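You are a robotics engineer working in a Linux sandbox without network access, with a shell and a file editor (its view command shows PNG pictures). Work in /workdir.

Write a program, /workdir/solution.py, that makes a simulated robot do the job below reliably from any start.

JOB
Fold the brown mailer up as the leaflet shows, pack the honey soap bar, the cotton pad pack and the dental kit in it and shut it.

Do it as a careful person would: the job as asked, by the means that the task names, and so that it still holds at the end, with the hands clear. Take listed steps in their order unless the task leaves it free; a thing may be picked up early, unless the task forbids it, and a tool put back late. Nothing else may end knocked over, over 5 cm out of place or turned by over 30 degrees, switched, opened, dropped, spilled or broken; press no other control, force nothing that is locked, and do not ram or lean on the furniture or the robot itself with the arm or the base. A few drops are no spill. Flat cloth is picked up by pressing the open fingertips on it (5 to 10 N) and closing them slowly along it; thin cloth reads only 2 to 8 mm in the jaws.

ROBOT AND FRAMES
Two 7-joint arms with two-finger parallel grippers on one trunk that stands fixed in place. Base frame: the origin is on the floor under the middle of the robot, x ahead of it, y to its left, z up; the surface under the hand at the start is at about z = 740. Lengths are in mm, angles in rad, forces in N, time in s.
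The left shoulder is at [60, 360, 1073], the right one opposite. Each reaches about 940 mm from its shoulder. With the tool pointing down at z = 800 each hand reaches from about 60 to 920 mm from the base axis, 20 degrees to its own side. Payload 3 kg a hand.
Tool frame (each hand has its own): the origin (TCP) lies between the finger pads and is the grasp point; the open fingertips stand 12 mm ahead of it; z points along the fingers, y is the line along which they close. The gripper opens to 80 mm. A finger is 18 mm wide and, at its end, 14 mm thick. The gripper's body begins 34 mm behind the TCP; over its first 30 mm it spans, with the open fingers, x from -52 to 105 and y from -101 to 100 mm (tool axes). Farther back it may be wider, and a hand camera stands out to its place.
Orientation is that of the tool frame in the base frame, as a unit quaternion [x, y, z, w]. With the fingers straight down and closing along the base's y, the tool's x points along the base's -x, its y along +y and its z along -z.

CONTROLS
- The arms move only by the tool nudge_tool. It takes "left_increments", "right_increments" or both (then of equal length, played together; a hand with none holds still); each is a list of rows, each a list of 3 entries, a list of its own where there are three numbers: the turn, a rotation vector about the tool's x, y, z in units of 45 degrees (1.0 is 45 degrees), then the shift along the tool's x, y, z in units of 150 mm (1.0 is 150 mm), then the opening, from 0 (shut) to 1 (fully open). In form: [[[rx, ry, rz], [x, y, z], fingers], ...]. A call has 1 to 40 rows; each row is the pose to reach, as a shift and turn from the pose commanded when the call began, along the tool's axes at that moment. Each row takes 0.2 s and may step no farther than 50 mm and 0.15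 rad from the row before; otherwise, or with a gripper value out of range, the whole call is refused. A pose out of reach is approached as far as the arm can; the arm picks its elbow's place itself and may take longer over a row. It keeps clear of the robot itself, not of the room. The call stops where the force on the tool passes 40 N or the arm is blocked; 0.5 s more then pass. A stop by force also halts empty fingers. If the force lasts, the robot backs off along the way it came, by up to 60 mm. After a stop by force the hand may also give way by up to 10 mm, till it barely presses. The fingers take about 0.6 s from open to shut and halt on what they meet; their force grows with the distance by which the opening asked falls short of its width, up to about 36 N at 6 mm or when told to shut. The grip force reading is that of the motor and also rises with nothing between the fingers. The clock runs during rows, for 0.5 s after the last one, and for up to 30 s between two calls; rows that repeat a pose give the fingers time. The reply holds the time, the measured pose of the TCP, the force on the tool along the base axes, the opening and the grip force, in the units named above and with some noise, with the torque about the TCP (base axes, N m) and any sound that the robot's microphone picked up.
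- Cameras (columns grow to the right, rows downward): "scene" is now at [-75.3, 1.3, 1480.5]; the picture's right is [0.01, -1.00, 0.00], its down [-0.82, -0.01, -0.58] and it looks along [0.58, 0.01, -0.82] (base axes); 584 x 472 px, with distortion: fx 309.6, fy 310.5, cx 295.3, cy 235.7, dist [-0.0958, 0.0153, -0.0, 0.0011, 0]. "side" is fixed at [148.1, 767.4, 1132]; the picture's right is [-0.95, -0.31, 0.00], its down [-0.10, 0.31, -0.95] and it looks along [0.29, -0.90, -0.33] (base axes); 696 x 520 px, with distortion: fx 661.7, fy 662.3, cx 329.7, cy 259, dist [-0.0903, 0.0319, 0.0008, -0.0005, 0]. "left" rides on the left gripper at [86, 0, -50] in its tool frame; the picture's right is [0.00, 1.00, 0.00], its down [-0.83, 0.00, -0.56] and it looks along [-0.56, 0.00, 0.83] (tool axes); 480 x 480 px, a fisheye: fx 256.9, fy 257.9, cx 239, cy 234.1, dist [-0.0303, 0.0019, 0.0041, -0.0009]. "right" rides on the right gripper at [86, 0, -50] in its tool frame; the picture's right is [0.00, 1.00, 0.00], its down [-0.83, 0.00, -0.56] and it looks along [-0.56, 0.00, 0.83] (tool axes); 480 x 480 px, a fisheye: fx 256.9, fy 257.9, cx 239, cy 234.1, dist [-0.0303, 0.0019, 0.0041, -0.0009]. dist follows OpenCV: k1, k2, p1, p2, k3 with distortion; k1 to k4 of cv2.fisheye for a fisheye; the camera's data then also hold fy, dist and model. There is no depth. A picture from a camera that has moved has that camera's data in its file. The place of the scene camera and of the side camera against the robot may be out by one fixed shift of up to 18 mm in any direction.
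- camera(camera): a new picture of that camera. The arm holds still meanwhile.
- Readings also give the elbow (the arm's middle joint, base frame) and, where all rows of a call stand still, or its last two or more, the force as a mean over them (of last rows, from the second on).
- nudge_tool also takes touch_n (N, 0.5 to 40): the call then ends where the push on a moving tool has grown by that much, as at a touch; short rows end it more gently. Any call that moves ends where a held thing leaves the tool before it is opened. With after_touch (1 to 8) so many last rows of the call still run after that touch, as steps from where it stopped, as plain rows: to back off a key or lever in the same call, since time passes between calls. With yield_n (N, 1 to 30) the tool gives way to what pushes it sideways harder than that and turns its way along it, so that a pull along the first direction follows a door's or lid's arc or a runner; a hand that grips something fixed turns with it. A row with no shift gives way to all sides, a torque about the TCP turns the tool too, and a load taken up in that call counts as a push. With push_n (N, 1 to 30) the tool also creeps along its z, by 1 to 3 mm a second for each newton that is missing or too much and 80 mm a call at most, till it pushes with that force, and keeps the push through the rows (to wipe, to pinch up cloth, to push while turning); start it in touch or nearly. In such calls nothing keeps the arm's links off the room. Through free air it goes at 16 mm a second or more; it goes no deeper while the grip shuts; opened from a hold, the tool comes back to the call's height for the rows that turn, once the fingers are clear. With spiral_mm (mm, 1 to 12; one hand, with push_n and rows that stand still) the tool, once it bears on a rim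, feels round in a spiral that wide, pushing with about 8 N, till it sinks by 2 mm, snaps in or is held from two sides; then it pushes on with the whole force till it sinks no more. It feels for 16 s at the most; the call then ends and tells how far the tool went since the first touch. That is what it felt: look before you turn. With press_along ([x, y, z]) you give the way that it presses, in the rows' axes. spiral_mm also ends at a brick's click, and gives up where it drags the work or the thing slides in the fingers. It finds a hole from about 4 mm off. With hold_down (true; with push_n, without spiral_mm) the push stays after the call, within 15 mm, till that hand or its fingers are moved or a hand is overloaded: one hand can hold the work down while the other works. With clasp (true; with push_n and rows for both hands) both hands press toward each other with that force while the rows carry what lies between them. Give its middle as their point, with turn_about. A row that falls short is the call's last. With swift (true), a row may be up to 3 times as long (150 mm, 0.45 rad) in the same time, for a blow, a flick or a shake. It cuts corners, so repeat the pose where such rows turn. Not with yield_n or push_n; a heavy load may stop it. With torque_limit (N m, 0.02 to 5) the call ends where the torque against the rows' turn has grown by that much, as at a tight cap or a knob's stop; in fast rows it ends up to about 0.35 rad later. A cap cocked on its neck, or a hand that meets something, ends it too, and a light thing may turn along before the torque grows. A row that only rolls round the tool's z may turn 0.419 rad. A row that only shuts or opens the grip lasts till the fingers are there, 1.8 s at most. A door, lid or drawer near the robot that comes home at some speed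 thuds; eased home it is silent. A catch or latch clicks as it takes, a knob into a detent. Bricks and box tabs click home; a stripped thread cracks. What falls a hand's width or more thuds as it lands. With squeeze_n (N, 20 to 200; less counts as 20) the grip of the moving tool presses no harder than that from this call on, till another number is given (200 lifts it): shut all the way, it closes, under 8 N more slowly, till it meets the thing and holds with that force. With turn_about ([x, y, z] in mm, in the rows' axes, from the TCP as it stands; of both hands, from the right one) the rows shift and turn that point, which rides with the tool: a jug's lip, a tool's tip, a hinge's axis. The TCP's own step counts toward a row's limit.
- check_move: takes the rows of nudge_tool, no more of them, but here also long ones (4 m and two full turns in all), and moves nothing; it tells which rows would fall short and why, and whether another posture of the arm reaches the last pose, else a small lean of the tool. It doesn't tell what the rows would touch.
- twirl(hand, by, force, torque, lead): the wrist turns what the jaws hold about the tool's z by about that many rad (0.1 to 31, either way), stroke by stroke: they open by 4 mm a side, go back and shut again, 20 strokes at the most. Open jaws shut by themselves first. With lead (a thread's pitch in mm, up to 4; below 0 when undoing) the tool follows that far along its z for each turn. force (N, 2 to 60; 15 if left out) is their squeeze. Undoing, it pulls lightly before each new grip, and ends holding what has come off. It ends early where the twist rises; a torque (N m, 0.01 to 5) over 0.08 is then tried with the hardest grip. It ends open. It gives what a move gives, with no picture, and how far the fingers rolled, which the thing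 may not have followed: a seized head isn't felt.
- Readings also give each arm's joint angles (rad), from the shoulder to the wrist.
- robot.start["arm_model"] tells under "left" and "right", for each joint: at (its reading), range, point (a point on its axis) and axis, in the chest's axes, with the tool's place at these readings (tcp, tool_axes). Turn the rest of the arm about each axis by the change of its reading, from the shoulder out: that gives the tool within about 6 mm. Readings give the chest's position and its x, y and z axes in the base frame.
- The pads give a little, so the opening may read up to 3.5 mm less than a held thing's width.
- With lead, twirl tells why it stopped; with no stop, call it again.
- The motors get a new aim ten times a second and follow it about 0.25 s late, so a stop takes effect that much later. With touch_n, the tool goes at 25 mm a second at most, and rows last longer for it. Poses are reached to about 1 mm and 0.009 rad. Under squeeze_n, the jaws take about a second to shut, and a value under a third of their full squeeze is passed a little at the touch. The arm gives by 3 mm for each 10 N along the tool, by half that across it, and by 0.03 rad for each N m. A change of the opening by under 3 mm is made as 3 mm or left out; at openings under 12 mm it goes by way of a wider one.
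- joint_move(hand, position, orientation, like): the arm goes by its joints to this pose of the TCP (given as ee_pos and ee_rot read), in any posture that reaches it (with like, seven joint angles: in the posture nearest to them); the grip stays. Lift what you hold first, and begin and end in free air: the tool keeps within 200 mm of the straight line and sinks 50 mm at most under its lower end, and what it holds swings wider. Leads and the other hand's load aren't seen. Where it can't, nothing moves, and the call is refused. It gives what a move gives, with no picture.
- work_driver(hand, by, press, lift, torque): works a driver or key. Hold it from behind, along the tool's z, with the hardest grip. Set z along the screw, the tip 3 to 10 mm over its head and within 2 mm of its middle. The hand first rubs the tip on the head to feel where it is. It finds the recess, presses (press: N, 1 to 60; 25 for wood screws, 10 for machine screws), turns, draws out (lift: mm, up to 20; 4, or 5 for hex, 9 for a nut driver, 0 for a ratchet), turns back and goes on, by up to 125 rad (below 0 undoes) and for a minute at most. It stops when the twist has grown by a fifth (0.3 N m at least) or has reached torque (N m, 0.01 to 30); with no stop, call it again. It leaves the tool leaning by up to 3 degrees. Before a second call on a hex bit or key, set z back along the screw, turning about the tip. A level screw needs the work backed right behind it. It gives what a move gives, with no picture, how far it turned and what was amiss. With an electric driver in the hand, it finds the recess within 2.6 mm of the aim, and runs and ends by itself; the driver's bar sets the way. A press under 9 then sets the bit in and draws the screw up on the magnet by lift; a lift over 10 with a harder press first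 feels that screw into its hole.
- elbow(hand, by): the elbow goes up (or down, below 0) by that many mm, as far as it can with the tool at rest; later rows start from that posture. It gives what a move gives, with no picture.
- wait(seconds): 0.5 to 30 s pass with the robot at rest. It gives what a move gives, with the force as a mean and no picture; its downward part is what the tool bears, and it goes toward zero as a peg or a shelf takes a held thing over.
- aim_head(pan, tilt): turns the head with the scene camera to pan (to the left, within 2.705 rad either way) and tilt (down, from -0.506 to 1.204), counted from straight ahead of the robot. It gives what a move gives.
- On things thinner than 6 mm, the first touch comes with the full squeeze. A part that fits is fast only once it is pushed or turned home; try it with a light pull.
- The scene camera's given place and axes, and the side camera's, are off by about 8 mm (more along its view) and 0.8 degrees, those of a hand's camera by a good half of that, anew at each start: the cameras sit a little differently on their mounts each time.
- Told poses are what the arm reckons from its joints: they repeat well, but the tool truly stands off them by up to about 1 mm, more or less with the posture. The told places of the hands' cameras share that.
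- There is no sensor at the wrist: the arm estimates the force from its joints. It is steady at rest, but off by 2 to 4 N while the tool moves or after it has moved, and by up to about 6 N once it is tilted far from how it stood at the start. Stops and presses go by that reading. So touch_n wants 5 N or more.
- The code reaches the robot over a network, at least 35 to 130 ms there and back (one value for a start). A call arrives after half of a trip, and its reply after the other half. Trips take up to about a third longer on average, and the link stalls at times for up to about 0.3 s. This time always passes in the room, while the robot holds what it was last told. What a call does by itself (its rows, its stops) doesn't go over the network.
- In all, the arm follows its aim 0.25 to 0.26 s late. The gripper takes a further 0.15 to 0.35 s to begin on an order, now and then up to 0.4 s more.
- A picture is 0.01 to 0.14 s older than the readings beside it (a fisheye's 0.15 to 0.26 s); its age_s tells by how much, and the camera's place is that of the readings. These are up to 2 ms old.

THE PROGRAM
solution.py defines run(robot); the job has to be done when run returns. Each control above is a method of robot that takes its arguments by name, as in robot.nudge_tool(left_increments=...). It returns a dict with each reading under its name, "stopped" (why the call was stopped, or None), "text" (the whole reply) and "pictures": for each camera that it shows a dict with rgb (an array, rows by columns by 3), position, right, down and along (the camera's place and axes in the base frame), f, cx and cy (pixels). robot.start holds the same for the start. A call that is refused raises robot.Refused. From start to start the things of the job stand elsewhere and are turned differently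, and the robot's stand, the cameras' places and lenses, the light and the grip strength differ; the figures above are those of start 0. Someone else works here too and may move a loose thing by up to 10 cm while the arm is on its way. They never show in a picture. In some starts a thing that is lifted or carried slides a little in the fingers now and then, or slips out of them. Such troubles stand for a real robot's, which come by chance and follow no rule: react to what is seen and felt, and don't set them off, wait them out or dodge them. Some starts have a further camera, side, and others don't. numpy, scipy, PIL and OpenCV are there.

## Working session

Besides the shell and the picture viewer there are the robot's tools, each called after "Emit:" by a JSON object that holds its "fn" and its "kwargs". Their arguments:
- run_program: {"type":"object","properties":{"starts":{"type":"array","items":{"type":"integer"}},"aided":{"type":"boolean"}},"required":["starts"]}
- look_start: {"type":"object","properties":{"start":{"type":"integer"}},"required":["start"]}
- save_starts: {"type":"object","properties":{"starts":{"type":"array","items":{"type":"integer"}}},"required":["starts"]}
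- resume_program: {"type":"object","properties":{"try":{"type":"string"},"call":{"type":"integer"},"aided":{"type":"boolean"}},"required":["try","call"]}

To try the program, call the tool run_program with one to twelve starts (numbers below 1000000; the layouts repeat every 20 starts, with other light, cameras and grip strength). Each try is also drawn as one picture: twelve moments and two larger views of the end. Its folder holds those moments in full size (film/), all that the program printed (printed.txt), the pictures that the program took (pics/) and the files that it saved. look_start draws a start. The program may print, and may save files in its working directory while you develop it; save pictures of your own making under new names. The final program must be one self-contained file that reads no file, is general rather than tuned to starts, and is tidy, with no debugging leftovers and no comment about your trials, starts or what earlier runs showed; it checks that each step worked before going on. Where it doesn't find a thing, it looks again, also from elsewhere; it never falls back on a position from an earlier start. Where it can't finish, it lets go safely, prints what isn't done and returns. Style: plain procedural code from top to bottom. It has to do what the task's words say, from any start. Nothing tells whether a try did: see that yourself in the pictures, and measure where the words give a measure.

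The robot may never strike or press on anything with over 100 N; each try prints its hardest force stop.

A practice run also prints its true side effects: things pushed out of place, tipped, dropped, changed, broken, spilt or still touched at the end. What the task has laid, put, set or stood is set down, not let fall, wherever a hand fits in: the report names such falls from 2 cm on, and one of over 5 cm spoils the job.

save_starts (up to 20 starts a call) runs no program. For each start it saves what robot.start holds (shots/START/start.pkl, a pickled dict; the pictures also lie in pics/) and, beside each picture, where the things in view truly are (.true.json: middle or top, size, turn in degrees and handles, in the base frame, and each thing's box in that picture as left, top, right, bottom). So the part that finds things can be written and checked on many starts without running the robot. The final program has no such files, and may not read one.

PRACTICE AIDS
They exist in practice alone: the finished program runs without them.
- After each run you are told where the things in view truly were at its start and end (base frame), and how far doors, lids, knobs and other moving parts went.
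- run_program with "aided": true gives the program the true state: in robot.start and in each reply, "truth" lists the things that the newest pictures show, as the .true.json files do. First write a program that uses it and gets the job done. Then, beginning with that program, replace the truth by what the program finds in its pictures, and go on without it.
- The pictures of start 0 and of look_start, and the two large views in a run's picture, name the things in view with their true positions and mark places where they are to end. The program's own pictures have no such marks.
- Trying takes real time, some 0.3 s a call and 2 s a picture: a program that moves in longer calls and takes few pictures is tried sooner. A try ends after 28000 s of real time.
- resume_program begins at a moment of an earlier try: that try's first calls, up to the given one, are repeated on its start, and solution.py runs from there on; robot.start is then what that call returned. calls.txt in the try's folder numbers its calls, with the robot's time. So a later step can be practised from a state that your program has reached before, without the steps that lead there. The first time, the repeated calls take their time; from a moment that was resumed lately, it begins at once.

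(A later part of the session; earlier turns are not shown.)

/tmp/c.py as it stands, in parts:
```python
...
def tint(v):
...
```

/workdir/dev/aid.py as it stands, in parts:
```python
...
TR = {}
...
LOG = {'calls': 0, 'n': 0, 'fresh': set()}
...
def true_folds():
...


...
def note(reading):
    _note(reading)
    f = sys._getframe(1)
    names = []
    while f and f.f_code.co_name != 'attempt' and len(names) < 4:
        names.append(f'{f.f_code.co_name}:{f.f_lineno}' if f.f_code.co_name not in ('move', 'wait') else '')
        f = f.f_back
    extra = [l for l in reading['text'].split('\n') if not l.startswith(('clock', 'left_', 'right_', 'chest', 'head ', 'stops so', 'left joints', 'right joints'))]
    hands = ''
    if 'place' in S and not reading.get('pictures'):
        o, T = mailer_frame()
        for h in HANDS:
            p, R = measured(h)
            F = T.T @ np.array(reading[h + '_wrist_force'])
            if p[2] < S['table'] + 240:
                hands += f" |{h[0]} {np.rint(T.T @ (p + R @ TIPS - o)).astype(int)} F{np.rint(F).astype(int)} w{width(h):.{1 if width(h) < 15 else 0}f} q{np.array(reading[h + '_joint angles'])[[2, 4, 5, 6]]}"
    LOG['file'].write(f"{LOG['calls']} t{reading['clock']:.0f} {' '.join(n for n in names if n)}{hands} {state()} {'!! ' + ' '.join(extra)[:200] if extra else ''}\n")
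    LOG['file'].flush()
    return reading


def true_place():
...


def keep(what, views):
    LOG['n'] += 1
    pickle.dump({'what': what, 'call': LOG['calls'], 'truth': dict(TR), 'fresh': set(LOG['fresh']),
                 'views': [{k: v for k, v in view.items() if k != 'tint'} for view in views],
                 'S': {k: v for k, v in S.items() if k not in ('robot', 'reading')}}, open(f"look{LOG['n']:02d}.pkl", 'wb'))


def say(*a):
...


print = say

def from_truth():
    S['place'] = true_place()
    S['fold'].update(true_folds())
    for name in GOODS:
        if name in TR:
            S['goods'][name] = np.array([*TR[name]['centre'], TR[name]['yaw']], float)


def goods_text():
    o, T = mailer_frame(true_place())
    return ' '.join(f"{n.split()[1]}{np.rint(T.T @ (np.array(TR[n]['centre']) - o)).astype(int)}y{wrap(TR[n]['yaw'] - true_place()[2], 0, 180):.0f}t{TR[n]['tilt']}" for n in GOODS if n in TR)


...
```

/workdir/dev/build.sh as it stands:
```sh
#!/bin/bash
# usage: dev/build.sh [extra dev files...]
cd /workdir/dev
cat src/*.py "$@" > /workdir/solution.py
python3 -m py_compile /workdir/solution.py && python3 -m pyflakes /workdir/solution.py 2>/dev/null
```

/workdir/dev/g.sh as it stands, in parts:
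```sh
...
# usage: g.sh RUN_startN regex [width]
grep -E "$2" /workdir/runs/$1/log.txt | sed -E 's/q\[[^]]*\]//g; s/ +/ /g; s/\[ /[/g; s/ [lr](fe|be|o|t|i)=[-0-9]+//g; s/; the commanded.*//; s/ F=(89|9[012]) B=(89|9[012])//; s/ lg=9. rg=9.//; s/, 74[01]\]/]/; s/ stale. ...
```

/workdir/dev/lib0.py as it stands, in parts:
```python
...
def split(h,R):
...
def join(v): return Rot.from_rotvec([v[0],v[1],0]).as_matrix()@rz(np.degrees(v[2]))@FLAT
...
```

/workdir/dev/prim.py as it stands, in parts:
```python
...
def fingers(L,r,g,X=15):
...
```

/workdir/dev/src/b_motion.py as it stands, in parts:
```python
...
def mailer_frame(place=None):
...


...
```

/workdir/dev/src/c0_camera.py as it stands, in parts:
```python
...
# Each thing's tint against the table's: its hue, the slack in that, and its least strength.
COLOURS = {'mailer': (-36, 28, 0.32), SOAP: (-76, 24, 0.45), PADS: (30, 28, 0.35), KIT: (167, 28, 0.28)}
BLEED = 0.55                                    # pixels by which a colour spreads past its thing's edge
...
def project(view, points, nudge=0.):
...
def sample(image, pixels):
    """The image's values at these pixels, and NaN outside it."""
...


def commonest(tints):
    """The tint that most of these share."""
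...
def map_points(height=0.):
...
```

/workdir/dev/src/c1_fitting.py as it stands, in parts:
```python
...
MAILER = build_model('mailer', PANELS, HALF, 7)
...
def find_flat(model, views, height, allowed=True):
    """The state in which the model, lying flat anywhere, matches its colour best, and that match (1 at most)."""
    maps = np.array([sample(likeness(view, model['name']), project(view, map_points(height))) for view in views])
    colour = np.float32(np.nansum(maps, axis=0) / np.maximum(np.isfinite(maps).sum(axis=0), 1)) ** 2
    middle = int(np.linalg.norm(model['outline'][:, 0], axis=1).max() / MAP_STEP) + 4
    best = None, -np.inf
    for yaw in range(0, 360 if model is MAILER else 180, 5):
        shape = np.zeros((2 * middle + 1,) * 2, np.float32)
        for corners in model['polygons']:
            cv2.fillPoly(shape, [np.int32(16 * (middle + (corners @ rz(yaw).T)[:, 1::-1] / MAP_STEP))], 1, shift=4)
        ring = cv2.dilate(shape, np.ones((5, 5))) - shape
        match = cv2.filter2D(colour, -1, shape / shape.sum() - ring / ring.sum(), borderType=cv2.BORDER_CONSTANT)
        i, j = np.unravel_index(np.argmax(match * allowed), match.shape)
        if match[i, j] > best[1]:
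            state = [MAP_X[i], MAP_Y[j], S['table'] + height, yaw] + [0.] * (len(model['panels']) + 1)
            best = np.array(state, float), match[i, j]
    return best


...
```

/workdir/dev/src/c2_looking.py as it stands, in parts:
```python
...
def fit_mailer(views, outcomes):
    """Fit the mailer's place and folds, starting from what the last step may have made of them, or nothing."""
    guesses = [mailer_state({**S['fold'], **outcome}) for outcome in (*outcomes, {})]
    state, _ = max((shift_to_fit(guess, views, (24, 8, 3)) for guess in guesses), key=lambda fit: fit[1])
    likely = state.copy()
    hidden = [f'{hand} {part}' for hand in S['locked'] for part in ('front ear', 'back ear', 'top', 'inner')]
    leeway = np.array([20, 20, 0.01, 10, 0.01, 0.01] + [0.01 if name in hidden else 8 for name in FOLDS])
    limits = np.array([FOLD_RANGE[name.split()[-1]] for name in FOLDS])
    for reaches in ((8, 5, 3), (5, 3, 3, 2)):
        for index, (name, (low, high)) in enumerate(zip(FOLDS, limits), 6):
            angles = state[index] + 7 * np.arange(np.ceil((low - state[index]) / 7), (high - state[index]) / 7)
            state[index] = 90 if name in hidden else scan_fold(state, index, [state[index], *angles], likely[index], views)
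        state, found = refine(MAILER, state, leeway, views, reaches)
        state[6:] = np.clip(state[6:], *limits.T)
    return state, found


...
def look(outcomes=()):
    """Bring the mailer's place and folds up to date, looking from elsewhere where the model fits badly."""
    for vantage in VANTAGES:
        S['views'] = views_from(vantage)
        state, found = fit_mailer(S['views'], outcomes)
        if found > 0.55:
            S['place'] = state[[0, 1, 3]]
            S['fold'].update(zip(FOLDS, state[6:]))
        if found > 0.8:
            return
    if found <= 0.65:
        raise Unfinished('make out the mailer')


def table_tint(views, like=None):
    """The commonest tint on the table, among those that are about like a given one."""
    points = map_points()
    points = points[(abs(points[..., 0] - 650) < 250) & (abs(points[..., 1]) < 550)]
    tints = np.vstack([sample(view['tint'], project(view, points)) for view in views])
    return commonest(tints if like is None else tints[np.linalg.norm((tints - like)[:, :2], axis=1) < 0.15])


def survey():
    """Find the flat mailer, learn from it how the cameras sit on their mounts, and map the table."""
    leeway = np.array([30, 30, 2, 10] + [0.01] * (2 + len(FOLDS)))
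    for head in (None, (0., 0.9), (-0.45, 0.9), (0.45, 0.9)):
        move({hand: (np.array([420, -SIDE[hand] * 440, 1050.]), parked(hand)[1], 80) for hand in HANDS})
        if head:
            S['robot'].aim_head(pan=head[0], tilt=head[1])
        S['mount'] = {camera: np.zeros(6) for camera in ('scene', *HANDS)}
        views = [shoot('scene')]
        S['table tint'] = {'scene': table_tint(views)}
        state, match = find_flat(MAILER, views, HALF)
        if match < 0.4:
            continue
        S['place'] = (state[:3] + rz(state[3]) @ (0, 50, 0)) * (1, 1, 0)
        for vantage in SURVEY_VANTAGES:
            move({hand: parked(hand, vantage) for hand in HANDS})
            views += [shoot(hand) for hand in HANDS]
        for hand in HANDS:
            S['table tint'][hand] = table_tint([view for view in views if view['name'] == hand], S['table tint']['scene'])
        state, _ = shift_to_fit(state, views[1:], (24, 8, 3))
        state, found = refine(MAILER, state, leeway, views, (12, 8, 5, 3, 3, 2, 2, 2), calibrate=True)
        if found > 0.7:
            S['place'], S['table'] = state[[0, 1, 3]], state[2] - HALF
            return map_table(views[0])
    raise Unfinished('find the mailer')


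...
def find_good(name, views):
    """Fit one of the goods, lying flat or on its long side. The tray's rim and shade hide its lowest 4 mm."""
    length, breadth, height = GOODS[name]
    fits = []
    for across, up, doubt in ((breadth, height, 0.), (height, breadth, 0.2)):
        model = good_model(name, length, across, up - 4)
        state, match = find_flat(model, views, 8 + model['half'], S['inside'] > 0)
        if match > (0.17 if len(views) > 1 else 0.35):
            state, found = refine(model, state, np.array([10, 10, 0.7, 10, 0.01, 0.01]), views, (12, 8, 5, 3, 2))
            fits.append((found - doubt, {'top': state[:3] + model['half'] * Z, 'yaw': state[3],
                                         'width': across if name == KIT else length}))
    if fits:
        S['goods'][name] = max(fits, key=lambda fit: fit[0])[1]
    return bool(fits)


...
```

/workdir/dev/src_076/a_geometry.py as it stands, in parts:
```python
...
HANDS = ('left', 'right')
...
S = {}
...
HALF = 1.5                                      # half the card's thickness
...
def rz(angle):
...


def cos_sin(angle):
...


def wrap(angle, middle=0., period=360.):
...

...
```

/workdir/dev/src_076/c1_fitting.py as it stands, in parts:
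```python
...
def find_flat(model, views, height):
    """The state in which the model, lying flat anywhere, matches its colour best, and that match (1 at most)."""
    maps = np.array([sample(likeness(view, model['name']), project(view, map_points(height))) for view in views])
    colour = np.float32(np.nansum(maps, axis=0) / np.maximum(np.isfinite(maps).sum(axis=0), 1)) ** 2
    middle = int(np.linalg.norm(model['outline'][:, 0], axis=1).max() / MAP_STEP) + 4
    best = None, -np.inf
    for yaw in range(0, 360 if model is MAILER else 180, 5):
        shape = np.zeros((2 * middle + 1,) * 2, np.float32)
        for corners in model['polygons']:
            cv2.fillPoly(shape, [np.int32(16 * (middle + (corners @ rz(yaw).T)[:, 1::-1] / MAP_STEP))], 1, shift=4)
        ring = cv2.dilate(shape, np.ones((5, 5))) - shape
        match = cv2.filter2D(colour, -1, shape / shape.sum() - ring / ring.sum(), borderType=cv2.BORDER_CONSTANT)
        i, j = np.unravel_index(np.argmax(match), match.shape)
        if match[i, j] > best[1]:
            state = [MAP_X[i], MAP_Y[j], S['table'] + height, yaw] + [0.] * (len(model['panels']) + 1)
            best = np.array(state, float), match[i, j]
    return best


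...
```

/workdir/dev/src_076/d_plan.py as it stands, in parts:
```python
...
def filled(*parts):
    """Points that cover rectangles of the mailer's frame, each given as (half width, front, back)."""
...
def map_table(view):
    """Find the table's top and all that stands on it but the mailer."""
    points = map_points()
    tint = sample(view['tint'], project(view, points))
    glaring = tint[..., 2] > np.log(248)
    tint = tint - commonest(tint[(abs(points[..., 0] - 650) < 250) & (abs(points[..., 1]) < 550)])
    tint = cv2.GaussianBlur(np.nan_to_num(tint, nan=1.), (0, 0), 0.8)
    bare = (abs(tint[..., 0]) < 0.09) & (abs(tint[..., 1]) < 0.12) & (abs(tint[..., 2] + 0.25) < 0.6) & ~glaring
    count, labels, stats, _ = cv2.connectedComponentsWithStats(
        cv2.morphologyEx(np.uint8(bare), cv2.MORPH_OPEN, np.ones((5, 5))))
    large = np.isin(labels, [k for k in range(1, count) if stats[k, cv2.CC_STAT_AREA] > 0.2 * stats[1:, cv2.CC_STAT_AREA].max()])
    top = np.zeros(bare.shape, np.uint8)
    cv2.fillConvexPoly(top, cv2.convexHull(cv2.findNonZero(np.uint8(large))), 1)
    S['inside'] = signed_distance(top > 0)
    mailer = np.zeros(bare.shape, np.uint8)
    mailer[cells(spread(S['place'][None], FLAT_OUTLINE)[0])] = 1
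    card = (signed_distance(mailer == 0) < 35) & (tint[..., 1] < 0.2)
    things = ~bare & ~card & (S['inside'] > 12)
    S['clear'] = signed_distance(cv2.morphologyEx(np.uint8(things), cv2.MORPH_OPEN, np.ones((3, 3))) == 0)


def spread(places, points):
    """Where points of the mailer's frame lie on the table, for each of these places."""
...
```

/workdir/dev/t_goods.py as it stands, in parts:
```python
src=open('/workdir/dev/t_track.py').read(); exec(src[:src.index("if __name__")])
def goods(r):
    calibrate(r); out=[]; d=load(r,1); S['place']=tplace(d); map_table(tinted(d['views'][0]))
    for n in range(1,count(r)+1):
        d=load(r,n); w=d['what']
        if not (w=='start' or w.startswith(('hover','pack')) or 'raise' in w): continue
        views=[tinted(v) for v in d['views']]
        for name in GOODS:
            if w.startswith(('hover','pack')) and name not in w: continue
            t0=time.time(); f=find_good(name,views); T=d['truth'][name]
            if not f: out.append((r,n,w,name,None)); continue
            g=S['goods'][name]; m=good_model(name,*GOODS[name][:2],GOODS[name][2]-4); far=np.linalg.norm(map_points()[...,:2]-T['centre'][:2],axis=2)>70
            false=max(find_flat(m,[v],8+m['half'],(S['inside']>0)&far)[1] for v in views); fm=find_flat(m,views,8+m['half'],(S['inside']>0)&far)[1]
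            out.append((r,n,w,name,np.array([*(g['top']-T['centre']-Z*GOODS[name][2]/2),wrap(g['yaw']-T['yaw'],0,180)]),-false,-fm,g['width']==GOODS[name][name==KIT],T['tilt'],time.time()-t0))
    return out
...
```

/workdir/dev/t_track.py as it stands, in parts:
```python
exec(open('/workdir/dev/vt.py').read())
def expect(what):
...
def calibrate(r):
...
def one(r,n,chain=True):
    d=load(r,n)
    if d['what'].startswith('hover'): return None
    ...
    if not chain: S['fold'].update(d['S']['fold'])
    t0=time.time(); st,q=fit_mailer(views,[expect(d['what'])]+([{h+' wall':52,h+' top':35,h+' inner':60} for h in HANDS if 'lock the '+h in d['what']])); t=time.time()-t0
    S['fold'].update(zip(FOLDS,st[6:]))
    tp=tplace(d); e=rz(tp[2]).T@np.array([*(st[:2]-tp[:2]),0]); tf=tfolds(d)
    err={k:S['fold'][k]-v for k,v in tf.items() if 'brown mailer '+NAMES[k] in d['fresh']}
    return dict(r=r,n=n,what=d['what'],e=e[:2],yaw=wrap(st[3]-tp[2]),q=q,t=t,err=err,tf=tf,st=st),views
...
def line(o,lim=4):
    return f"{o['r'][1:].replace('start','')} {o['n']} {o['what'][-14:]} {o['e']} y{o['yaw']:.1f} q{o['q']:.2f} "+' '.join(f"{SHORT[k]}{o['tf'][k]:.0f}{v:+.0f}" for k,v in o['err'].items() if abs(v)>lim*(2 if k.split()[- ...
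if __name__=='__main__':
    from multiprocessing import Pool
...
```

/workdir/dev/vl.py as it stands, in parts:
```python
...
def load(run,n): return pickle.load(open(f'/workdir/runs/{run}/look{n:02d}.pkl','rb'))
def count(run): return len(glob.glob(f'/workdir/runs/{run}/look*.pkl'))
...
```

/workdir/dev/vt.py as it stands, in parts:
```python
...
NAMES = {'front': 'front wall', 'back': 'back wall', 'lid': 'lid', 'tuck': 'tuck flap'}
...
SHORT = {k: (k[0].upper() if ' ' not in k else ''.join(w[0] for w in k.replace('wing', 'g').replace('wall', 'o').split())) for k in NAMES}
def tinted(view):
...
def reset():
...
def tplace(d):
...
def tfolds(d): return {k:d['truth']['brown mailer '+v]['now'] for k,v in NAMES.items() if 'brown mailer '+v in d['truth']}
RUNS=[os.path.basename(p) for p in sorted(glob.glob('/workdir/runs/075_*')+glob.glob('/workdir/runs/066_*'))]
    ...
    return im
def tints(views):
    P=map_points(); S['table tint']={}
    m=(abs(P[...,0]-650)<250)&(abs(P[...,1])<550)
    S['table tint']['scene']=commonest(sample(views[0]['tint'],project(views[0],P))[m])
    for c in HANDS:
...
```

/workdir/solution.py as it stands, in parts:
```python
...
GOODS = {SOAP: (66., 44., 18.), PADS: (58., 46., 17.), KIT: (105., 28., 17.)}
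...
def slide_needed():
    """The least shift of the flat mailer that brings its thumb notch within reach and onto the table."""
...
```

View /tmp/o.png

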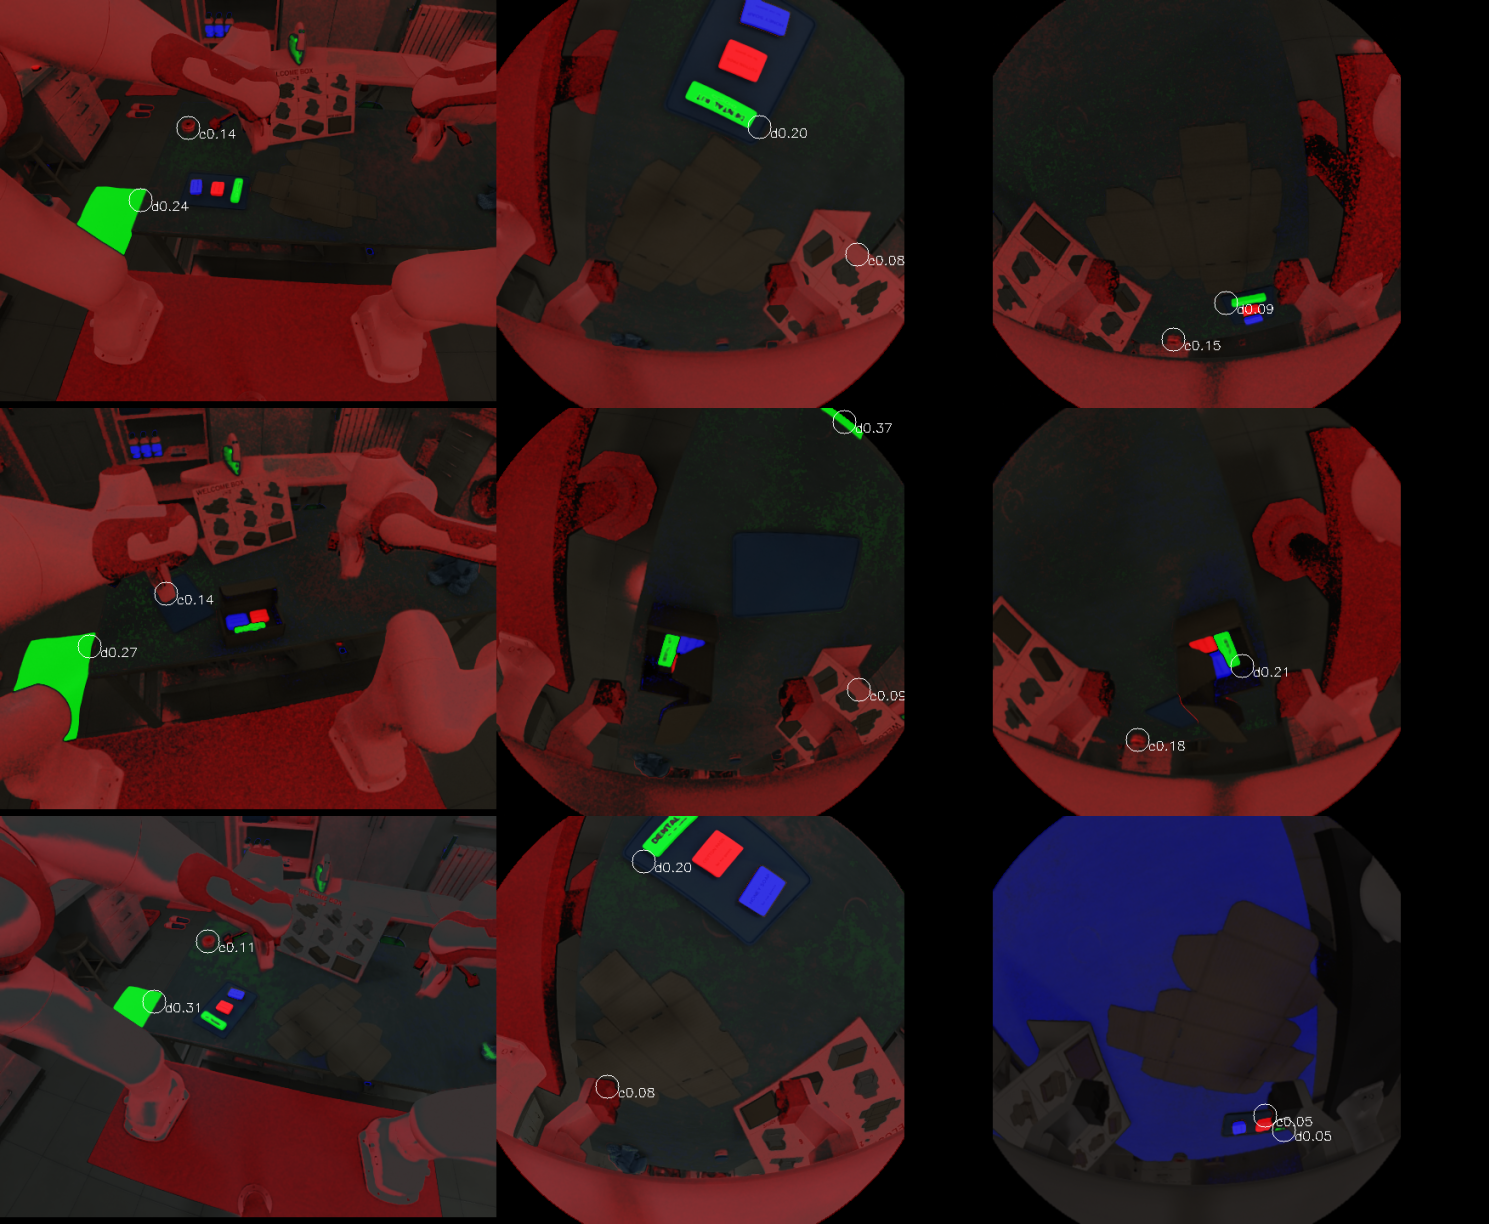

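```bash
cd /workdir; python3 - <<'E'
p='/workdir/dev/src/c1_fitting.py'; s=open(p).read()
s=s.replace("colour = np.float32(np.nansum(maps, axis=0) / np.maximum(np.isfinite(maps).sum(axis=0), 1)) ** 2","colour = np.float32(allowed * np.nansum(maps ** 4, axis=0) / np.maximum(np.isfinite(maps).sum(axis=0), 1))")
s=s.replace("np.argmax(match * allowed)","np.argmax(match)")
open(p,'w').write(s)
p='/workdir/dev/src/c2_looking.py'; s=open(p).read()
a=s.index('def table_tint('); b=s.index('def survey(')
s=s[:a]+'''def learn_table_tint(views):
    """The table's tint in a camera. A hand's camera is read above its own fingers, and only where it is about like the scene's."""
    camera, points = views[0]['name'], map_points()
    if camera == 'scene':
        tints = sample(views[0]['tint'], project(views[0], points[(abs(points[..., 0] - 650) < 250) & (abs(points[..., 1]) < 550)]))
    else:
        tints = np.vstack([view['tint'][40:280:4, 100:380:4].reshape(-1, 3) for view in views])
        unlike = np.linalg.norm((tints - S['table tint']['scene'])[:, :2], axis=1)
        tints = tints[unlike <= max(0.2, np.percentile(unlike, 10))]
    S['table tint'][camera] = commonest(tints)


'''+s[b:]
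s=s.replace("        S['table tint'] = {'scene': table_tint(views)}\n","        learn_table_tint(views)\n")
s=s.replace("S['table tint'][hand] = table_tint([view for view in views if view['name'] == hand], S['table tint']['scene'])","learn_table_tint([view for view in views if view['name'] == hand])")
s=s.replace("S['mount'] = {camera: np.zeros(6) for camera in ('scene', *HANDS)}","S['mount'], S['table tint'] = {camera: np.zeros(6) for camera in ('scene', *HANDS)}, {}")
s=s.replace("S['inside'] > 0)","S['inside'] > 10)")
open(p,'w').write(s)
p='/workdir/dev/d_plan.py'
p='/workdir/dev/src/d_plan.py'; s=open(p).read()
s=s.replace("tint = tint - commonest(tint[(abs(points[..., 0] - 650) < 250) & (abs(points[..., 1]) < 550)])\n    tint = cv2.GaussianBlur(np.nan_to_num(tint, nan=1.)","tint = cv2.GaussianBlur(np.nan_to_num(tint - S['table tint']['scene'], nan=1.)")
open(p,'w').write(s)
p='/workdir/dev/vt.py'; s=open(p).read()
s=s[:s.index('def tints(')]+'''def tints(views):
    S['table tint']={}
    for c in ('scene',*HANDS): learn_table_tint([v for v in views if v['name']==c])
'''
open(p,'w').write(s)
p='/workdir/dev/t_goods.py'; s=open(p).read()
s=s.replace("(S['inside']>0)&far","(S['inside']>10)&far").replace("axis=2)>70","axis=2)>75").replace("-false,-fm,","-max(false,fm),find_flat(m,views,8+m['half'],S['inside']>10)[1],")
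open(p,'w').write(s)
E
sed -n '/^def map_table/,/^def spread/p' dev/src/d_plan.py | head -12; python3 dev/t_goods.py | head -40; python3 - <<'E'
exec(open('/workdir/dev/vt.py').read())
for r in RUNS:
    reset(); d=load(r,1); views=[tinted(v) for v in d['views']]; tints(views); print(r[4:],*[np.rint(100*t[:2]).astype(int) for t in S['table tint'].values()],f"{find_flat(MAILER,views[:1],HALF)[1]:.2f}",end='; ')
print()
for k in range(20):
    reset(); st=pickle.load(open(f'shots/{k}/start.pkl','rb')); v=dict(st['pictures']['scene'],name='scene'); v['told axes']=np.column_stack([v['right'],v['down'],v['along']]); v=tinted(v)
    S['table tint']={}; learn_table_tint([v]); s,m=find_flat(MAILER,[v],HALF); print(k,np.rint(s[[0,1,3]]).astype(int),f'{m:.2f}',end='; ')
E
```

```text
def map_table(view):
    """Find the table's top and all that stands on it but the mailer."""
    points = map_points()
    tint = sample(view['tint'], project(view, points))
    glaring = tint[..., 2] > np.log(248)
    tint = cv2.GaussianBlur(np.nan_to_num(tint - S['table tint']['scene'], nan=1.), (0, 0), 0.8)
    bare = (abs(tint[..., 0]) < 0.09) & (abs(tint[..., 1]) < 0.12) & (abs(tint[..., 2] + 0.25) < 0.6) & ~glaring
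    count, labels, stats, _ = cv2.connectedComponentsWithStats(
        cv2.morphologyEx(np.uint8(bare), cv2.MORPH_OPEN, np.ones((5, 5))))
    large = np.isin(labels, [k for k in range(1, count) if stats[k, cv2.CC_STAT_AREA] > 0.2 * stats[1:, cv2.CC_STAT_AREA].max()])
    top = np.zeros(bare.shape, np.uint8)
    cv2.fillConvexPoly(top, cv2.convexHull(cv2.findNonZero(np.uint8(large))), 1)
start honey  16 16 med [ 0.7 -0.7  0.3 -0.1] max [3.3 1.8 2.2 1.9] found -0.00..-0.00 match 0.69..0.80 flat 16 t1.0
start cotton 16 16 med [ 0.6 -1.   0.8 -0.2] max [3.2 1.7 1.9 1. ] found -0.16..-0.06 match 0.62..0.76 flat 16 t1.1
start dental 16 16 med [ 0.7 -1.1  0.8 -0.1] max [3.4 2.3 1.8 0.9] found -0.04..-0.00 match 0.39..0.68 flat 16 t1.1
hover honey  12 12 med [ 0.2 -0.1 -0.2 -0.1] max [1.9 2.6 2.5 1.3] found -0.00..-0.00 match 0.84..0.87 flat 12 t0.7
hover cotton 12 12 med [ 0.1 -0.1  0.4 -0.1] max [2.  1.9 1.9 0.8] found -0.04..-0.02 match 0.85..0.88 flat 12 t0.7
hover dental 11 11 med [ 0.3 -0.2  0.9  0. ] max [2.3 1.8 1.9 0.5] found -0.00..-0.00 match 0.60..0.64 flat 11 t0.7
pack honey  12 12 med [ 0.7 -0.2  1.1 -0.5] max [2.4 1.6 2.4 1.8] found -0.00..-0.00 match 0.65..0.67 flat 12 t1.0
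pack cotton 12 12 med [ 0.6 -1.4  1.5 -0.8] max [1.9 1.9 2.8 2. ] found -0.08..-0.05 match 0.31..0.70 flat 12 t1.1
pack dental 11 11 med [ 0.4  0.9  1.5 -0.1] max [1.3 1.9 2.5 1. ] found -0.01..-0.00 match 0.59..0.61 flat 11 t1.1
raise honey  11 11 med [ 1.5  1.4  1.5 -0.5] max [3.8 2.7 2.6 3. ] found -0.03..-0.00 match 0.46..0.50 flat 11 t1.0
raise cotton 11 11 med [ 1.7 -1.1  1.4 -3.2] max [2.9 1.9 2.7 4.8] found -0.13..-0.05 match 0.40..0.41 flat 11 t1.1
raise dental 11 11 med [-0.5  1.1  1.4 -0.6] max [1.9 2.2 2.5 1.6] found -0.19..-0.00 match 0.53..0.58 flat 11 t1.1
start10 [-10 -16] [-13 -14] [ -7 -16] 0.85; start12 [-24   3] [-17  -2] [-6 -9] 0.73; start18 [ -4 -11] [ -9 -11] [ -9 -13] 0.61; start2 [ -8 -10] [ -7 -13] [ -9 -11] 0.82; start3 [ -6 -13] [ -2 -16] [-16  -8] 0.77; start7 [-13  -5] [-15  -6] [-15  -4] 0.78; start20 [ -8 -12] [ -7 -15] [-10 -15] 0.87; start21 [-12  -2] [-14  -4] [-18  -2] 0.81; start22 [-11 -12] [-10 -12] [ -9 -13] 0.90; start24 [-12 -14] [-13 -14] [-12 -15] 0.80; start29 [-12 -10] [ -9 -14] [-14 -11] 0.79; start31 [ -9 -13] [-14 -10] [-12 -12] 0.84; start33 [ -9 -10] [ -8 -14] [  2 -16] 0.87; start35 [-11 -12] [-10 -12] [-12 -12] 0.83; start36 [ -6 -15] [-10 -11] [-12 -10] 0.84; start39 [ -8 -14] [-12 -11] [-12 -10] 0.82; 
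0 [ 410 -215  285] 0.66; 1 [ 395 -165  300] 0.79; 2 [ 415 -305  275] 0.84; 3 [ 565 -250  275] 0.80; 4 [ 510 -270  290] 0.85; 5 [ 530 -165  245] 0.89; 6 [ 565 -150  295] 0.81; 7 [ 600 -200  140] 0.78; 8 [ 470 -200  265] 0.75; 9 [ 535 -140  200] 0.78; 10 [450 -50 270] 0.82; 11 [ 540 -175  250] 0.85; 12 [ 480 -130  145] 0.74; 13 [ 430 -120  250] 0.89; 14 [ 445 -180  260] 0.89; 15 [ 520 -205  250] 0.81; 16 [ 520 -280  270] 0.79; 17 [ 500 -255  280] 0.84; 18 [ 495 -150  275] 0.66; 19 [ 505 -205  255] 0.80; 
```

```bash
cd /workdir; python3 - <<'E'
p='/workdir/dev/src/c2_looking.py'; s=open(p).read()
a=s.index('def learn_table_tint('); b=s.index('def survey(')
s=s[:a]+'''def tint_at(points, views):
    """The commonest tint at these points; in a hand's camera, only above its own fingers."""
    tints = []
    for view in views:
        pixels = project(view, points)
        tints.append(sample(view['tint'], pixels[(pixels[:, 1] < 280) | (view['name'] == 'scene')]))
    return commonest(np.vstack(tints))


'''+s[b:]
s=s.replace("        learn_table_tint(views)\n","        S['table tint']['scene'] = tint_at(points[np.all(abs(points[..., :2] - (650, 0)) < (250, 550), axis=2)], views)\n")
s=s.replace('''        for hand in HANDS:
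            learn_table_tint([view for view in views if view['name'] == hand])
''','''        bare = (np.minimum(S['inside'], S['clear']) > 20) & (abs(np.linalg.norm(points - mailer_frame()[0], axis=2) - 320) < 90)
        for hand in HANDS:
            S['table tint'][hand] = tint_at(points[bare], [view for view in views if view['name'] == hand])
''')
s=s.replace('''        S['place'] = (state[:3] + rz(state[3]) @ (0, 50, 0)) * (1, 1, 0)
''','''        S['place'] = state[[0, 1, 3]]
        map_table(views[0])
        S['place'] = (state[:3] + rz(state[3]) @ (0, 50, 0)) * (1, 1, 0)
''')
s=s.replace("    leeway = np.array([30, 30, 2, 10] + [0.01] * (2 + len(FOLDS)))\n","    points, leeway = map_points(), np.array([30, 30, 2, 10] + [0.01] * (2 + len(FOLDS)))\n")
open(p,'w').write(s)
p='/workdir/dev/vt.py'; s=open(p).read()
s=s[:s.index('def tints(')]+'''def tints(views):
    S['table tint']={}; points=map_points()
    S['table tint']['scene'] = tint_at(points[np.all(abs(points[..., :2] - (650, 0)) < (250, 550), axis=2)], views[:1])
    state,m=find_flat(MAILER,views[:1],HALF); S['place']=state[[0,1,3]]; map_table(views[0]); S['place'] = (state[:3] + rz(state[3]) @ (0, 50, 0)) * (1, 1, 0)
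    bare = (np.minimum(S['inside'], S['clear']) > 20) & (abs(np.linalg.norm(points - mailer_frame()[0], axis=2) - 320) < 90)
    for hand in HANDS: S['table tint'][hand] = tint_at(points[bare], [view for view in views if view['name'] == hand])
'''
open(p,'w').write(s)
E
python3 - <<'E'
exec(open('/workdir/dev/vt.py').read())
for r in RUNS:
    reset(); d=load(r,1); views=[tinted(v) for v in d['views']]; tints(views); tp=tplace(d)
    P=spread(tp[None],filled((85,-100,220)))[0]; P=np.c_[P,np.full(len(P),743)]
    out=[]
    for c in S['table tint']:
        t=tint_at(P,[v for v in views if v['name']==c])-S['table tint'][c]; out.append(f"{np.rint(100*S['table tint'][c][:2]).astype(int)} h{np.degrees(np.arctan2(t[1],t[0])):.0f} s{np.hypot(*t[:2]):.2f}")
    print(r[4:],*out)
E
```

```text
start10 [-10 -16] h-31 s0.33 [-14 -14] h-32 s0.35 [ -7 -16] h-31 s0.32
start12 [-24   3] h-30 s0.32 [-17  -2] h-30 s0.33 [ -5 -10] h-30 s0.32
start18 [ -4 -11] h-34 s0.29 [ -8 -12] h-33 s0.31 [ -9 -13] h-31 s0.31
start2 [ -8 -10] h-30 s0.32 [ -7 -13] h-33 s0.33 [ -9 -11] h-33 s0.33
start3 [ -6 -13] h-31 s0.31 [ -3 -16] h-32 s0.33 [-16  -8] h-31 s0.33
start7 [-13  -5] h-30 s0.32 [-16  -7] h-31 s0.34 [-15  -4] h-31 s0.33
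start20 [ -8 -12] h-30 s0.33 [ -7 -15] h-32 s0.34 [-10 -15] h-31 s0.34
start21 [-12  -2] h-32 s0.33 [-15  -5] h-31 s0.34 [-19  -2] h-31 s0.34
start22 [-11 -12] h-32 s0.33 [-10 -12] h-32 s0.34 [ -9 -13] h-31 s0.34
start24 [-12 -14] h-31 s0.32 [-13 -14] h-33 s0.34 [-12 -15] h-32 s0.33
start29 [-12 -10] h-30 s0.32 [-10 -14] h-31 s0.33 [-14 -11] h-30 s0.32
start31 [ -9 -13] h-31 s0.32 [-15 -11] h-31 s0.33 [-12 -12] h-30 s0.32
start33 [ -9 -10] h-32 s0.33 [ -9 -14] h-32 s0.34 [  2 -16] h-33 s0.33
start35 [-11 -12] h-31 s0.32 [-10 -13] h-32 s0.33 [-12 -12] h-31 s0.33
start36 [ -6 -15] h-31 s0.32 [-11 -12] h-32 s0.34 [-12 -10] h-31 s0.34
start39 [ -8 -14] h-31 s0.32 [-12 -11] h-32 s0.33 [-13 -10] h-31 s0.33
```

```bash
cd /workdir; sed -i "s/'mailer': (-36, 28, 0.32)/'mailer': (-36, 28, 0.31)/" dev/src/c0_camera.py; cat > dev/t_stress.py <<'E'
src=open('/workdir/dev/t_track.py').read(); exec(src[:src.index("if __name__")])
def stress(r):
    calibrate(r); out=[]; rng=np.random.default_rng(1)
    for n in range(2,count(r)):
        d=load(r,n); nxt=load(r,n+1)['what']
        if d['what'].startswith('hover') or d['what'].startswith('pack') and 'kit' not in d['what']: continue
        views=[tinted(v) for v in d['views']]; tp=tplace(d); tf=tfolds(d); S['locked']=d['S'].get('locked',set())
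        a=rng.uniform(0,360); S['place']=tp+(*(100*np.array(cos_sin(a))),rng.choice([-20,20])); S['fold'].update(tf)
        st,q=fit_mailer(views,[expect(nxt)]+[{h+' wall':52,h+' top':35,h+' inner':60} for h in HANDS if 'lock the '+h in nxt])
        err={k:st[6+FOLDS.index(k)]-v for k,v in tf.items() if 'brown mailer '+NAMES[k] in d['fresh'] and not(tf['lid']>40 and 'wing' in k)}
        out.append(dict(r=r,n=n,what=nxt,e=st[:2]-tp[:2],yaw=wrap(st[3]-tp[2]),q=q,err=err,tf=tf))
    return out
from multiprocessing import Pool
with Pool(2) as p: res=sum(p.map(stress,RUNS[6::2]+RUNS[:1],1),[])
bad=[o for o in res if np.abs(o['e']).max()>3 or abs(o['yaw'])>1.5 or any(c in line(o,5).split('q')[-1] for c in '+-')]
for o in bad[:40]: print(line(o,5))
print(len(bad),len(res))
E
time python3 dev/t_stress.py | cut -c1-160
```

```text
0 74
real	1m25.101s
user	2m35.311s
sys	0m0.319s
```

```bash
cd /workdir
python3 - <<'E'
p='/workdir/dev/aid.py'; s=open(p).read()
s=s.replace("f.f_code.co_name != 'attempt'","f.f_code.co_name != 'repeat'")
s=s.replace("{k: v for k, v in view.items() if k != 'tint'}","{k: v for k, v in view.items() if k in ('rgb', 'name', 'position', 'told axes', 'f', 'fy', 'cx', 'cy', 'dist', 'model')}")
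s=s.replace("if k not in ('robot', 'reading')","if k not in ('robot', 'reading', 'views')")
a=s.index('def from_truth'); b=s.index('def goods_text'); s=s[:a]+s[b:]
s=s.replace("    if 'place' in S and not","    if 'inside' in S and not")
open(p,'w').write(s)
E
cat > dev/aid_vision.py <<'E'


_look, _survey, _find_good, _repeat, _fit_mailer, _shoot = look, survey, find_good, repeat, fit_mailer, shoot
LOG['shots'], LOG['what'] = [], ['start']


def errors():
    if 'brown mailer' not in TR:
        return 'seen ' + ' '.join(f'{SHORT[k]}={v:.0f}' for k, v in S['fold'].items() if abs(v) > 4) + f" M{S['place']}"
    tp = true_place()
    e = rz(tp[2]).T @ np.array([*(S['place'][:2] - tp[:2]), 0])
    return (state() + f" err{e[:2]}y{wrap(S['place'][2] - tp[2]):.1f} "
            + ' '.join(f"{SHORT[k]}{S['fold'][k] - v:+.0f}" for k, v in true_folds().items()
                       if 'brown mailer ' + NAMES[k] in LOG['fresh'] and abs(S['fold'][k] - v) > (3 if ' ' not in k else 8)))


def shoot(camera):
    LOG['shots'] = LOG['shots'][-6:] + [_shoot(camera)]
    return LOG['shots'][-1]


def fit_mailer(views, outcomes):
    result = _fit_mailer(views, outcomes)
    LOG['found'].append(f'{result[1]:.2f}')
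    return result


def look(outcomes=()):
    LOG['fresh'], LOG['found'] = set(), []
    try:
        _look(outcomes)
    finally:
        what = LOG['what'][-1]
        keep(what, S['views'])
        say(f"LOOK{LOG['n']} c{LOG['calls']} t{S['reading']['clock']:.0f} {what}:", errors(), 'q', *LOG['found'],
            goods_text() if TR and ('pack' in what or 'lid' in what or 'tuck' in what) else '')


def survey():
    _survey()
    keep('survey', LOG['shots'])
    say('SURVEY', errors(), f"z{S['table']:.1f}", 'slide', slide_needed())


def find_good(name, views):
    result = _find_good(name, views)
    if len(views) == 1:
        keep('hover ' + name, views)
    if name in TR:
        e = S['goods'][name]['top'] - TR[name]['centre'] - Z * GOODS[name][2] / 2 if result else None
        LOG['file'].write(f"{'## ' if not result or np.abs(e).max() > 4 else ''}good {name} {len(views)} {e} {S['goods'].get(name)}\n")
    return result


def repeat(what, *a, **k):
    LOG['what'].append(what)
    try:
        return _repeat(what, *a, **k)
    finally:
        LOG['what'].pop()
E
cat > dev/res.sh <<'E'
#!/bin/bash
# usage: res.sh RUN_startN lookNumber 'first step' 'last step' [extra files]; builds a resumable solution.py
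cat > /workdir/dev/_res.py <<P


def survey():
    d = pickle.load(open('/workdir/runs/$1/look$(printf %02d $2).pkl', 'rb'))
    aim = S['aim']
    S.update(d['S'])
    S['aim'] = {h: (*aim[h][:2], d['S']['aim'][h][2]) for h in HANDS}
    TR.update({k: v for k, v in d['truth'].items()})
    look()


_logged_repeat = repeat


def repeat(what, *a, **k):
    LOG['on'] = LOG.get('on') or '$3' in what
    if not LOG['on']:
        return True
    result = _logged_repeat(what, *a, **k)
    if '$4' and '$4' in what:
        raise SystemExit
    return result
P
/workdir/dev/build.sh aid.py aid_vision.py _res.py ${@:5}
python3 -c "
import pickle; d=pickle.load(open('/workdir/runs/$1/look$(printf %02d $2).pkl','rb')); print('resume at call',d['call'],d['what'])"
E
cat dev/dry.py; dev/build.sh aid.py aid_vision.py
```

```text
"""dry run: records the rows of all steps with nominal fold angles"""
import sys; sys.path[:0]=['/workdir','/workdir/dev']
import numpy as np, glob
src=''.join(open(f).read() for f in sorted(glob.glob('/workdir/dev/src/*.py')))
G={}; exec(src,G); S=G['S']
REC=[]; cur=['']
def move(ways,step=45.,**o):
    rows=G['rows_through']({h:w if isinstance(w,list) else [w] for h,w in ways.items()},step)
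    fn=sys._getframe(1).f_code.co_name
    for i in range(len(next(iter(rows.values())))):
        S['aim'].update({h:rows[h][i] for h in rows}); REC.append((cur[0],fn,dict(S['aim']),S['place'].copy(),dict(S['fold']),list(rows)))
    return False
W={'w':3}
G.update(move=move,wait=lambda s:None,touch_down=lambda h,r:move({h:G['shifted'](h,(0,0,-5))}),hold_down=lambda h,p,s=0:move({h:G['shifted'](h,(0,0,-11))}),
 width=lambda h:W['w'],give=lambda h:np.array([0,-3.5,0]),measured=lambda h:S['aim'][h][:2],look_at_good=lambda n:None,
 route=lambda a,b,o:G['between']([a,[b[0],b[1],a[2]+G['wrap'](b[2]-a[2])]],8))
def play(start,places,goods):
    REC.clear(); G['best_place']=lambda s:np.array(places[s],float)
    S.update(place=np.array(start,float),table=740.,fold=dict.fromkeys(G['PANELS'],0.),clicks=0,locked=set(),carrying=False,goods={n:np.array(g,float) for n,g in zip(G['GOODS'],goods)})
    S['aim']={h:G['parked'](h) for h in G['HANDS']}; f=S['fold']
    def do(name,after={},/,**k):
        cur[0]=name+' '+' '.join(v.split()[-1] for v in k.values()); G[name](*k.values(),0); S['table']=740.; f.update(after); G['park']()
    do('fold_front_wall',{'front':69})
    if abs(G['wrap'](start[2]+90))>40: do('turn_mailer')
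    do('fold_back_wall',{'back':66})
    for h in ('right','left'): do('fold_ears',{h+' front ear':94,h+' back ear':94},hand=h)
    for h in ('right','left'):
        do('crease_side',{h+' wall':30},hand=h); do('fold_side',{h+' wall':90,h+' top':82,h+' inner':97,'front':87,'back':87},hand=h); S['locked'].add(h)
    do('bend_lid_back',{'lid':-41,'tuck':55})
    for n in G['GOODS']:
        W['w']=G['GOODS'][n][n==G['KIT']]; do('pack',name=n)
    W['w']=3
    do('move_mailer',stage='lid')
    for h in ('right','left'): do('fold_wing',{h+' wing':93},hand=h)
    do('raise_lid',{'lid':-7,'tuck':69}); do('shut_lid',{'lid':86,'tuck':92}); do('press_lid')
    return list(REC)
CASES={18:((505,-161,-86),dict(swing=(450,-170,-86),sides=(490,-170,-86),packing=(440,-140,-86),lid=(440,-120,-86)),[(500,195,753,-99),(578,167,752,-106),(648,143,752,-112)]),
 2:((403,-296,-85),dict(swing=(430,-270,-86),sides=(490,-260,-86),packing=(420,-230,-86),lid=(440,-130,-86)),[(520,83,753,-85),(439,83,752,-90),(360,83,752,-90)]),
 7:((587,-199,142),dict(swing=(450,-230,-86),sides=(510,-230,-86),packing=(450,-200,-86),lid=(450,-120,-86)),[(510,235,753,-20),(482,159,752,-20),(455,85,752,-20)])}
```

```bash
cd /workdir; cat > dev/mock.py <<'E'
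"""runs solution.py against a fake robot that replays the pictures of an earlier run: catches plain errors"""
import sys,os,pickle,glob; import numpy as np
from scipy.spatial.transform import Rotation as R
run=sys.argv[1] if len(sys.argv)>1 else '075_start24'
L=[pickle.load(open(f,'rb')) for f in sorted(glob.glob(f'/workdir/runs/{run}/look*.pkl'))]
G={}; exec(compile(open('/workdir/solution.py').read(),'solution.py','exec'),G); os.makedirs('/tmp/mock',exist_ok=True); os.chdir('/tmp/mock')
def stack():
    f=sys._getframe(); out=[]
    while f: out.append(f); f=f.f_back
    return out
class Robot:
    class Refused(Exception): pass
    def __init__(s):
        s.p={'left':np.array([521.,256,1082]),'right':np.array([598.,-184,1019])}; s.R={h:R.from_quat([0,1,0,0]) for h in s.p}; s.w={h:80. for h in s.p}; s.t=0; s.n=0; s.cur=L[1]; s.start=s.read()
    def read(s,stopped=None,text=''):
        d={'stopped':stopped,'text':text,'clock':s.t,'pictures':{}}
        for h in s.p: d.update({h+'_ee_pos':s.p[h].tolist(),h+'_ee_rot':s.R[h].as_quat().tolist(),h+'_gripper_width':s.w[h],h+'_wrist_force':[0,0,0],h+'_joint angles':[0]*7})
        return d
    def step(s):
        fr=[f for f in stack() if f.f_code.co_name=='repeat']
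        if fr: s.what=fr[0].f_locals['what']; s.cur=next((d for d in L if d['what']==s.what),s.cur)
    def nudge_tool(s,**k):
        names=[f.f_code.co_name for f in stack()]
        if 'look' not in names and 'take_good' not in names: s.step()
        for h in s.p:
            rows=k.get(h+'_increments')
            if not rows: continue
            a=np.array([[0]*6]+[r[0]+r[1] for r in rows]); assert len(rows)<=40 and np.linalg.norm(np.diff(a[:,3:],axis=0),axis=1).max()*150<=50
            rr=R.from_rotvec(a[:,:3]*np.pi/4); assert (rr[:-1].inv()*rr[1:]).magnitude().max()<=0.15
            s.p[h]=s.p[h]+s.R[h].apply(a[-1,3:]*150); s.R[h]=s.R[h]*rr[-1]; s.t+=0.2*len(rows)
            name=next((f.f_locals['name'] for f in stack() if f.f_code.co_name=='pack'),None)
            s.w[h]=max(rows[-1][2]*80,G['GOODS'][name][name==G['KIT']] if name else 3)
        if 'touch_down' in names:
            for h in s.p:
                if k.get(h+'_increments'): s.p[h][2]=755.4
            return s.read('by as much as')
        return s.read(text='heard: click' if 'lock_side' in names else '')
    def wait(s,seconds): s.t+=seconds; return s.read()
    def joint_move(s,hand,position,orientation,like): s.p[hand]=np.array(position); s.R[hand]=R.from_quat(orientation); return s.read()
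    def camera(s,camera):
        fr={f.f_code.co_name:f for f in stack()}
        if 'survey' in fr: v=L[0]['views'][s.n]; s.n+=1
        elif 'take_good' in fr: v=next(d for d in L if d['what']=='hover '+fr['take_good'].f_locals['name'])['views'][0]
        else: v=next(v for v in s.cur['views'] if v['name']==camera)
        v=dict(v); v['right'],v['down'],v['along']=v['told axes'].T
        return {'pictures':{camera:v},'text':''}
G['run'](Robot())
if os.path.exists('log.txt'): os.system("grep '^##' log.txt | cut -c1-170 | tail -${TAIL:-40}; rm log.txt *.pkl")
E
time python3 dev/mock.py
```

```text
## SURVEY seen  M[ 510.2 -271.4  289.1] z741.4 slide [0. 0. 0.]
## LOOK2 c20 t36 touch the mailer: seen  M[ 509.8 -271.4  289. ] q 0.96 
## LOOK3 c44 t90 fold up the front wall: seen F=72 M[ 510.7 -271.8  289.2] q 0.97 
## LOOK4 c69 t160 fold up the back wall: seen F=66 B=64 M[ 462.3 -200.7  273.8] q 0.95 
## LOOK5 c88 t181 move the mailer: seen F=66 B=64 M[ 460. -210.  279.] q 0.19 0.19 0.19 
## Not done: make out the mailer, and the steps after it.
real	0m14.593s
user	0m14.563s
sys	0m0.192s
```

```bash
cd /workdir; sed -i "s/^G\['run'\](Robot())/G['well_placed']=lambda s:True\n_l=G['look']\ndef look(o=()):\n    m=ROB.cur['truth']['brown mailer']; G['S']['place']=np.array([*m['centre'][:2],m['yaw']],float); _l(o)\nG['look']=look\nROB=Robot(); G['run'](ROB)/" dev/mock.py; time TAIL=19 python3 dev/mock.py 075_start39 | sed -E 's/ [lr](fe|be|o|t|i)=[-0-9]+//g'
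```

```text
## LOOK5 c78 t166 fold up the back wall: seen F=68 B=65 M[ 491.5 -220.2  -86. ] q 0.96 
## LOOK6 c101 t224 fold in the right ears: seen F=68 B=66 M[ 492.2 -218.3  -86.1] q 0.97 
## LOOK7 c124 t283 fold in the left ears: seen F=69 B=67 M[ 493.5 -220.8  -86.5] q 0.97 
## LOOK8 c137 t305 crease the right side: seen F=69 B=68 M[ 492.9 -222.7  -86.4] q 0.97 
## LOOK9 c165 t357 lock the right side: seen F=89 B=90 M[ 494.  -219.2  -84.9] q 0.98 
## LOOK10 c178 t379 crease the left side: seen F=91 B=89 M[ 493.4 -220.   -85.1] q 0.96 
## LOOK11 c202 t419 lock the left side: seen F=90 B=88 M[ 495.4 -219.7  -85.1] q 0.97 
## LOOK12 c220 t450 bend the lid back: seen F=90 B=88 L=-41 T=54 M[ 430.6 -190.7  -86.3] q 0.99 
## LOOK16 c241 t476 pack the honey soap bar: seen F=90 B=88 L=-41 T=54 M[ 430.7 -190.7  -86.3] q 0.99 
## LOOK20 c262 t501 pack the cotton pad pack: seen F=90 B=89 L=-41 T=54 M[ 430.6 -190.9  -86.3] q 0.99 
## LOOK24 c283 t528 pack the dental kit: seen F=90 B=89 L=-40 T=54 M[ 428.  -190.5  -85.7] q 0.98 
## LOOK25 c297 t562 fold the right wing: seen F=90 B=90 L=-42 T=43 rg=94 M[ 439.2 -120.   -85.9] q 0.98 
## LOOK26 c311 t597 fold the left wing: seen F=90 B=90 L=-43 T=43 lg=95 rg=94 M[ 439.5 -119.5  -86.3] q 0.
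## LOOK27 c324 t644 raise the lid: seen F=91 B=91 L=5 T=65 lg=95 rg=94 M[ 437.3 -117.5  -86.1] q 0.97 
## LOOK28 c343 t670 put the tuck flap in: seen F=90 B=92 L=84 T=91 lg=77 rg=61 M[ 440.5 -117.9  -86.9] q 0
## LOOK29 c353 t691 press the lid home: seen F=90 B=92 L=84 T=92 lg=78 rg=61 M[ 440.3 -117.7  -86.8] q 0.9
## LOOK30 c363 t713 press the lid home: seen F=90 B=92 L=84 T=92 lg=78 rg=61 M[ 440.3 -117.7  -86.8] q 0.9
## LOOK31 c373 t735 press the lid home: seen F=90 B=92 L=84 T=92 lg=78 rg=61 M[ 440.3 -117.7  -86.8] q 0.9
## Not done: press the lid home, and the steps after it.
real	0m40.680s
user	0m40.645s
sys	0m0.167s
```

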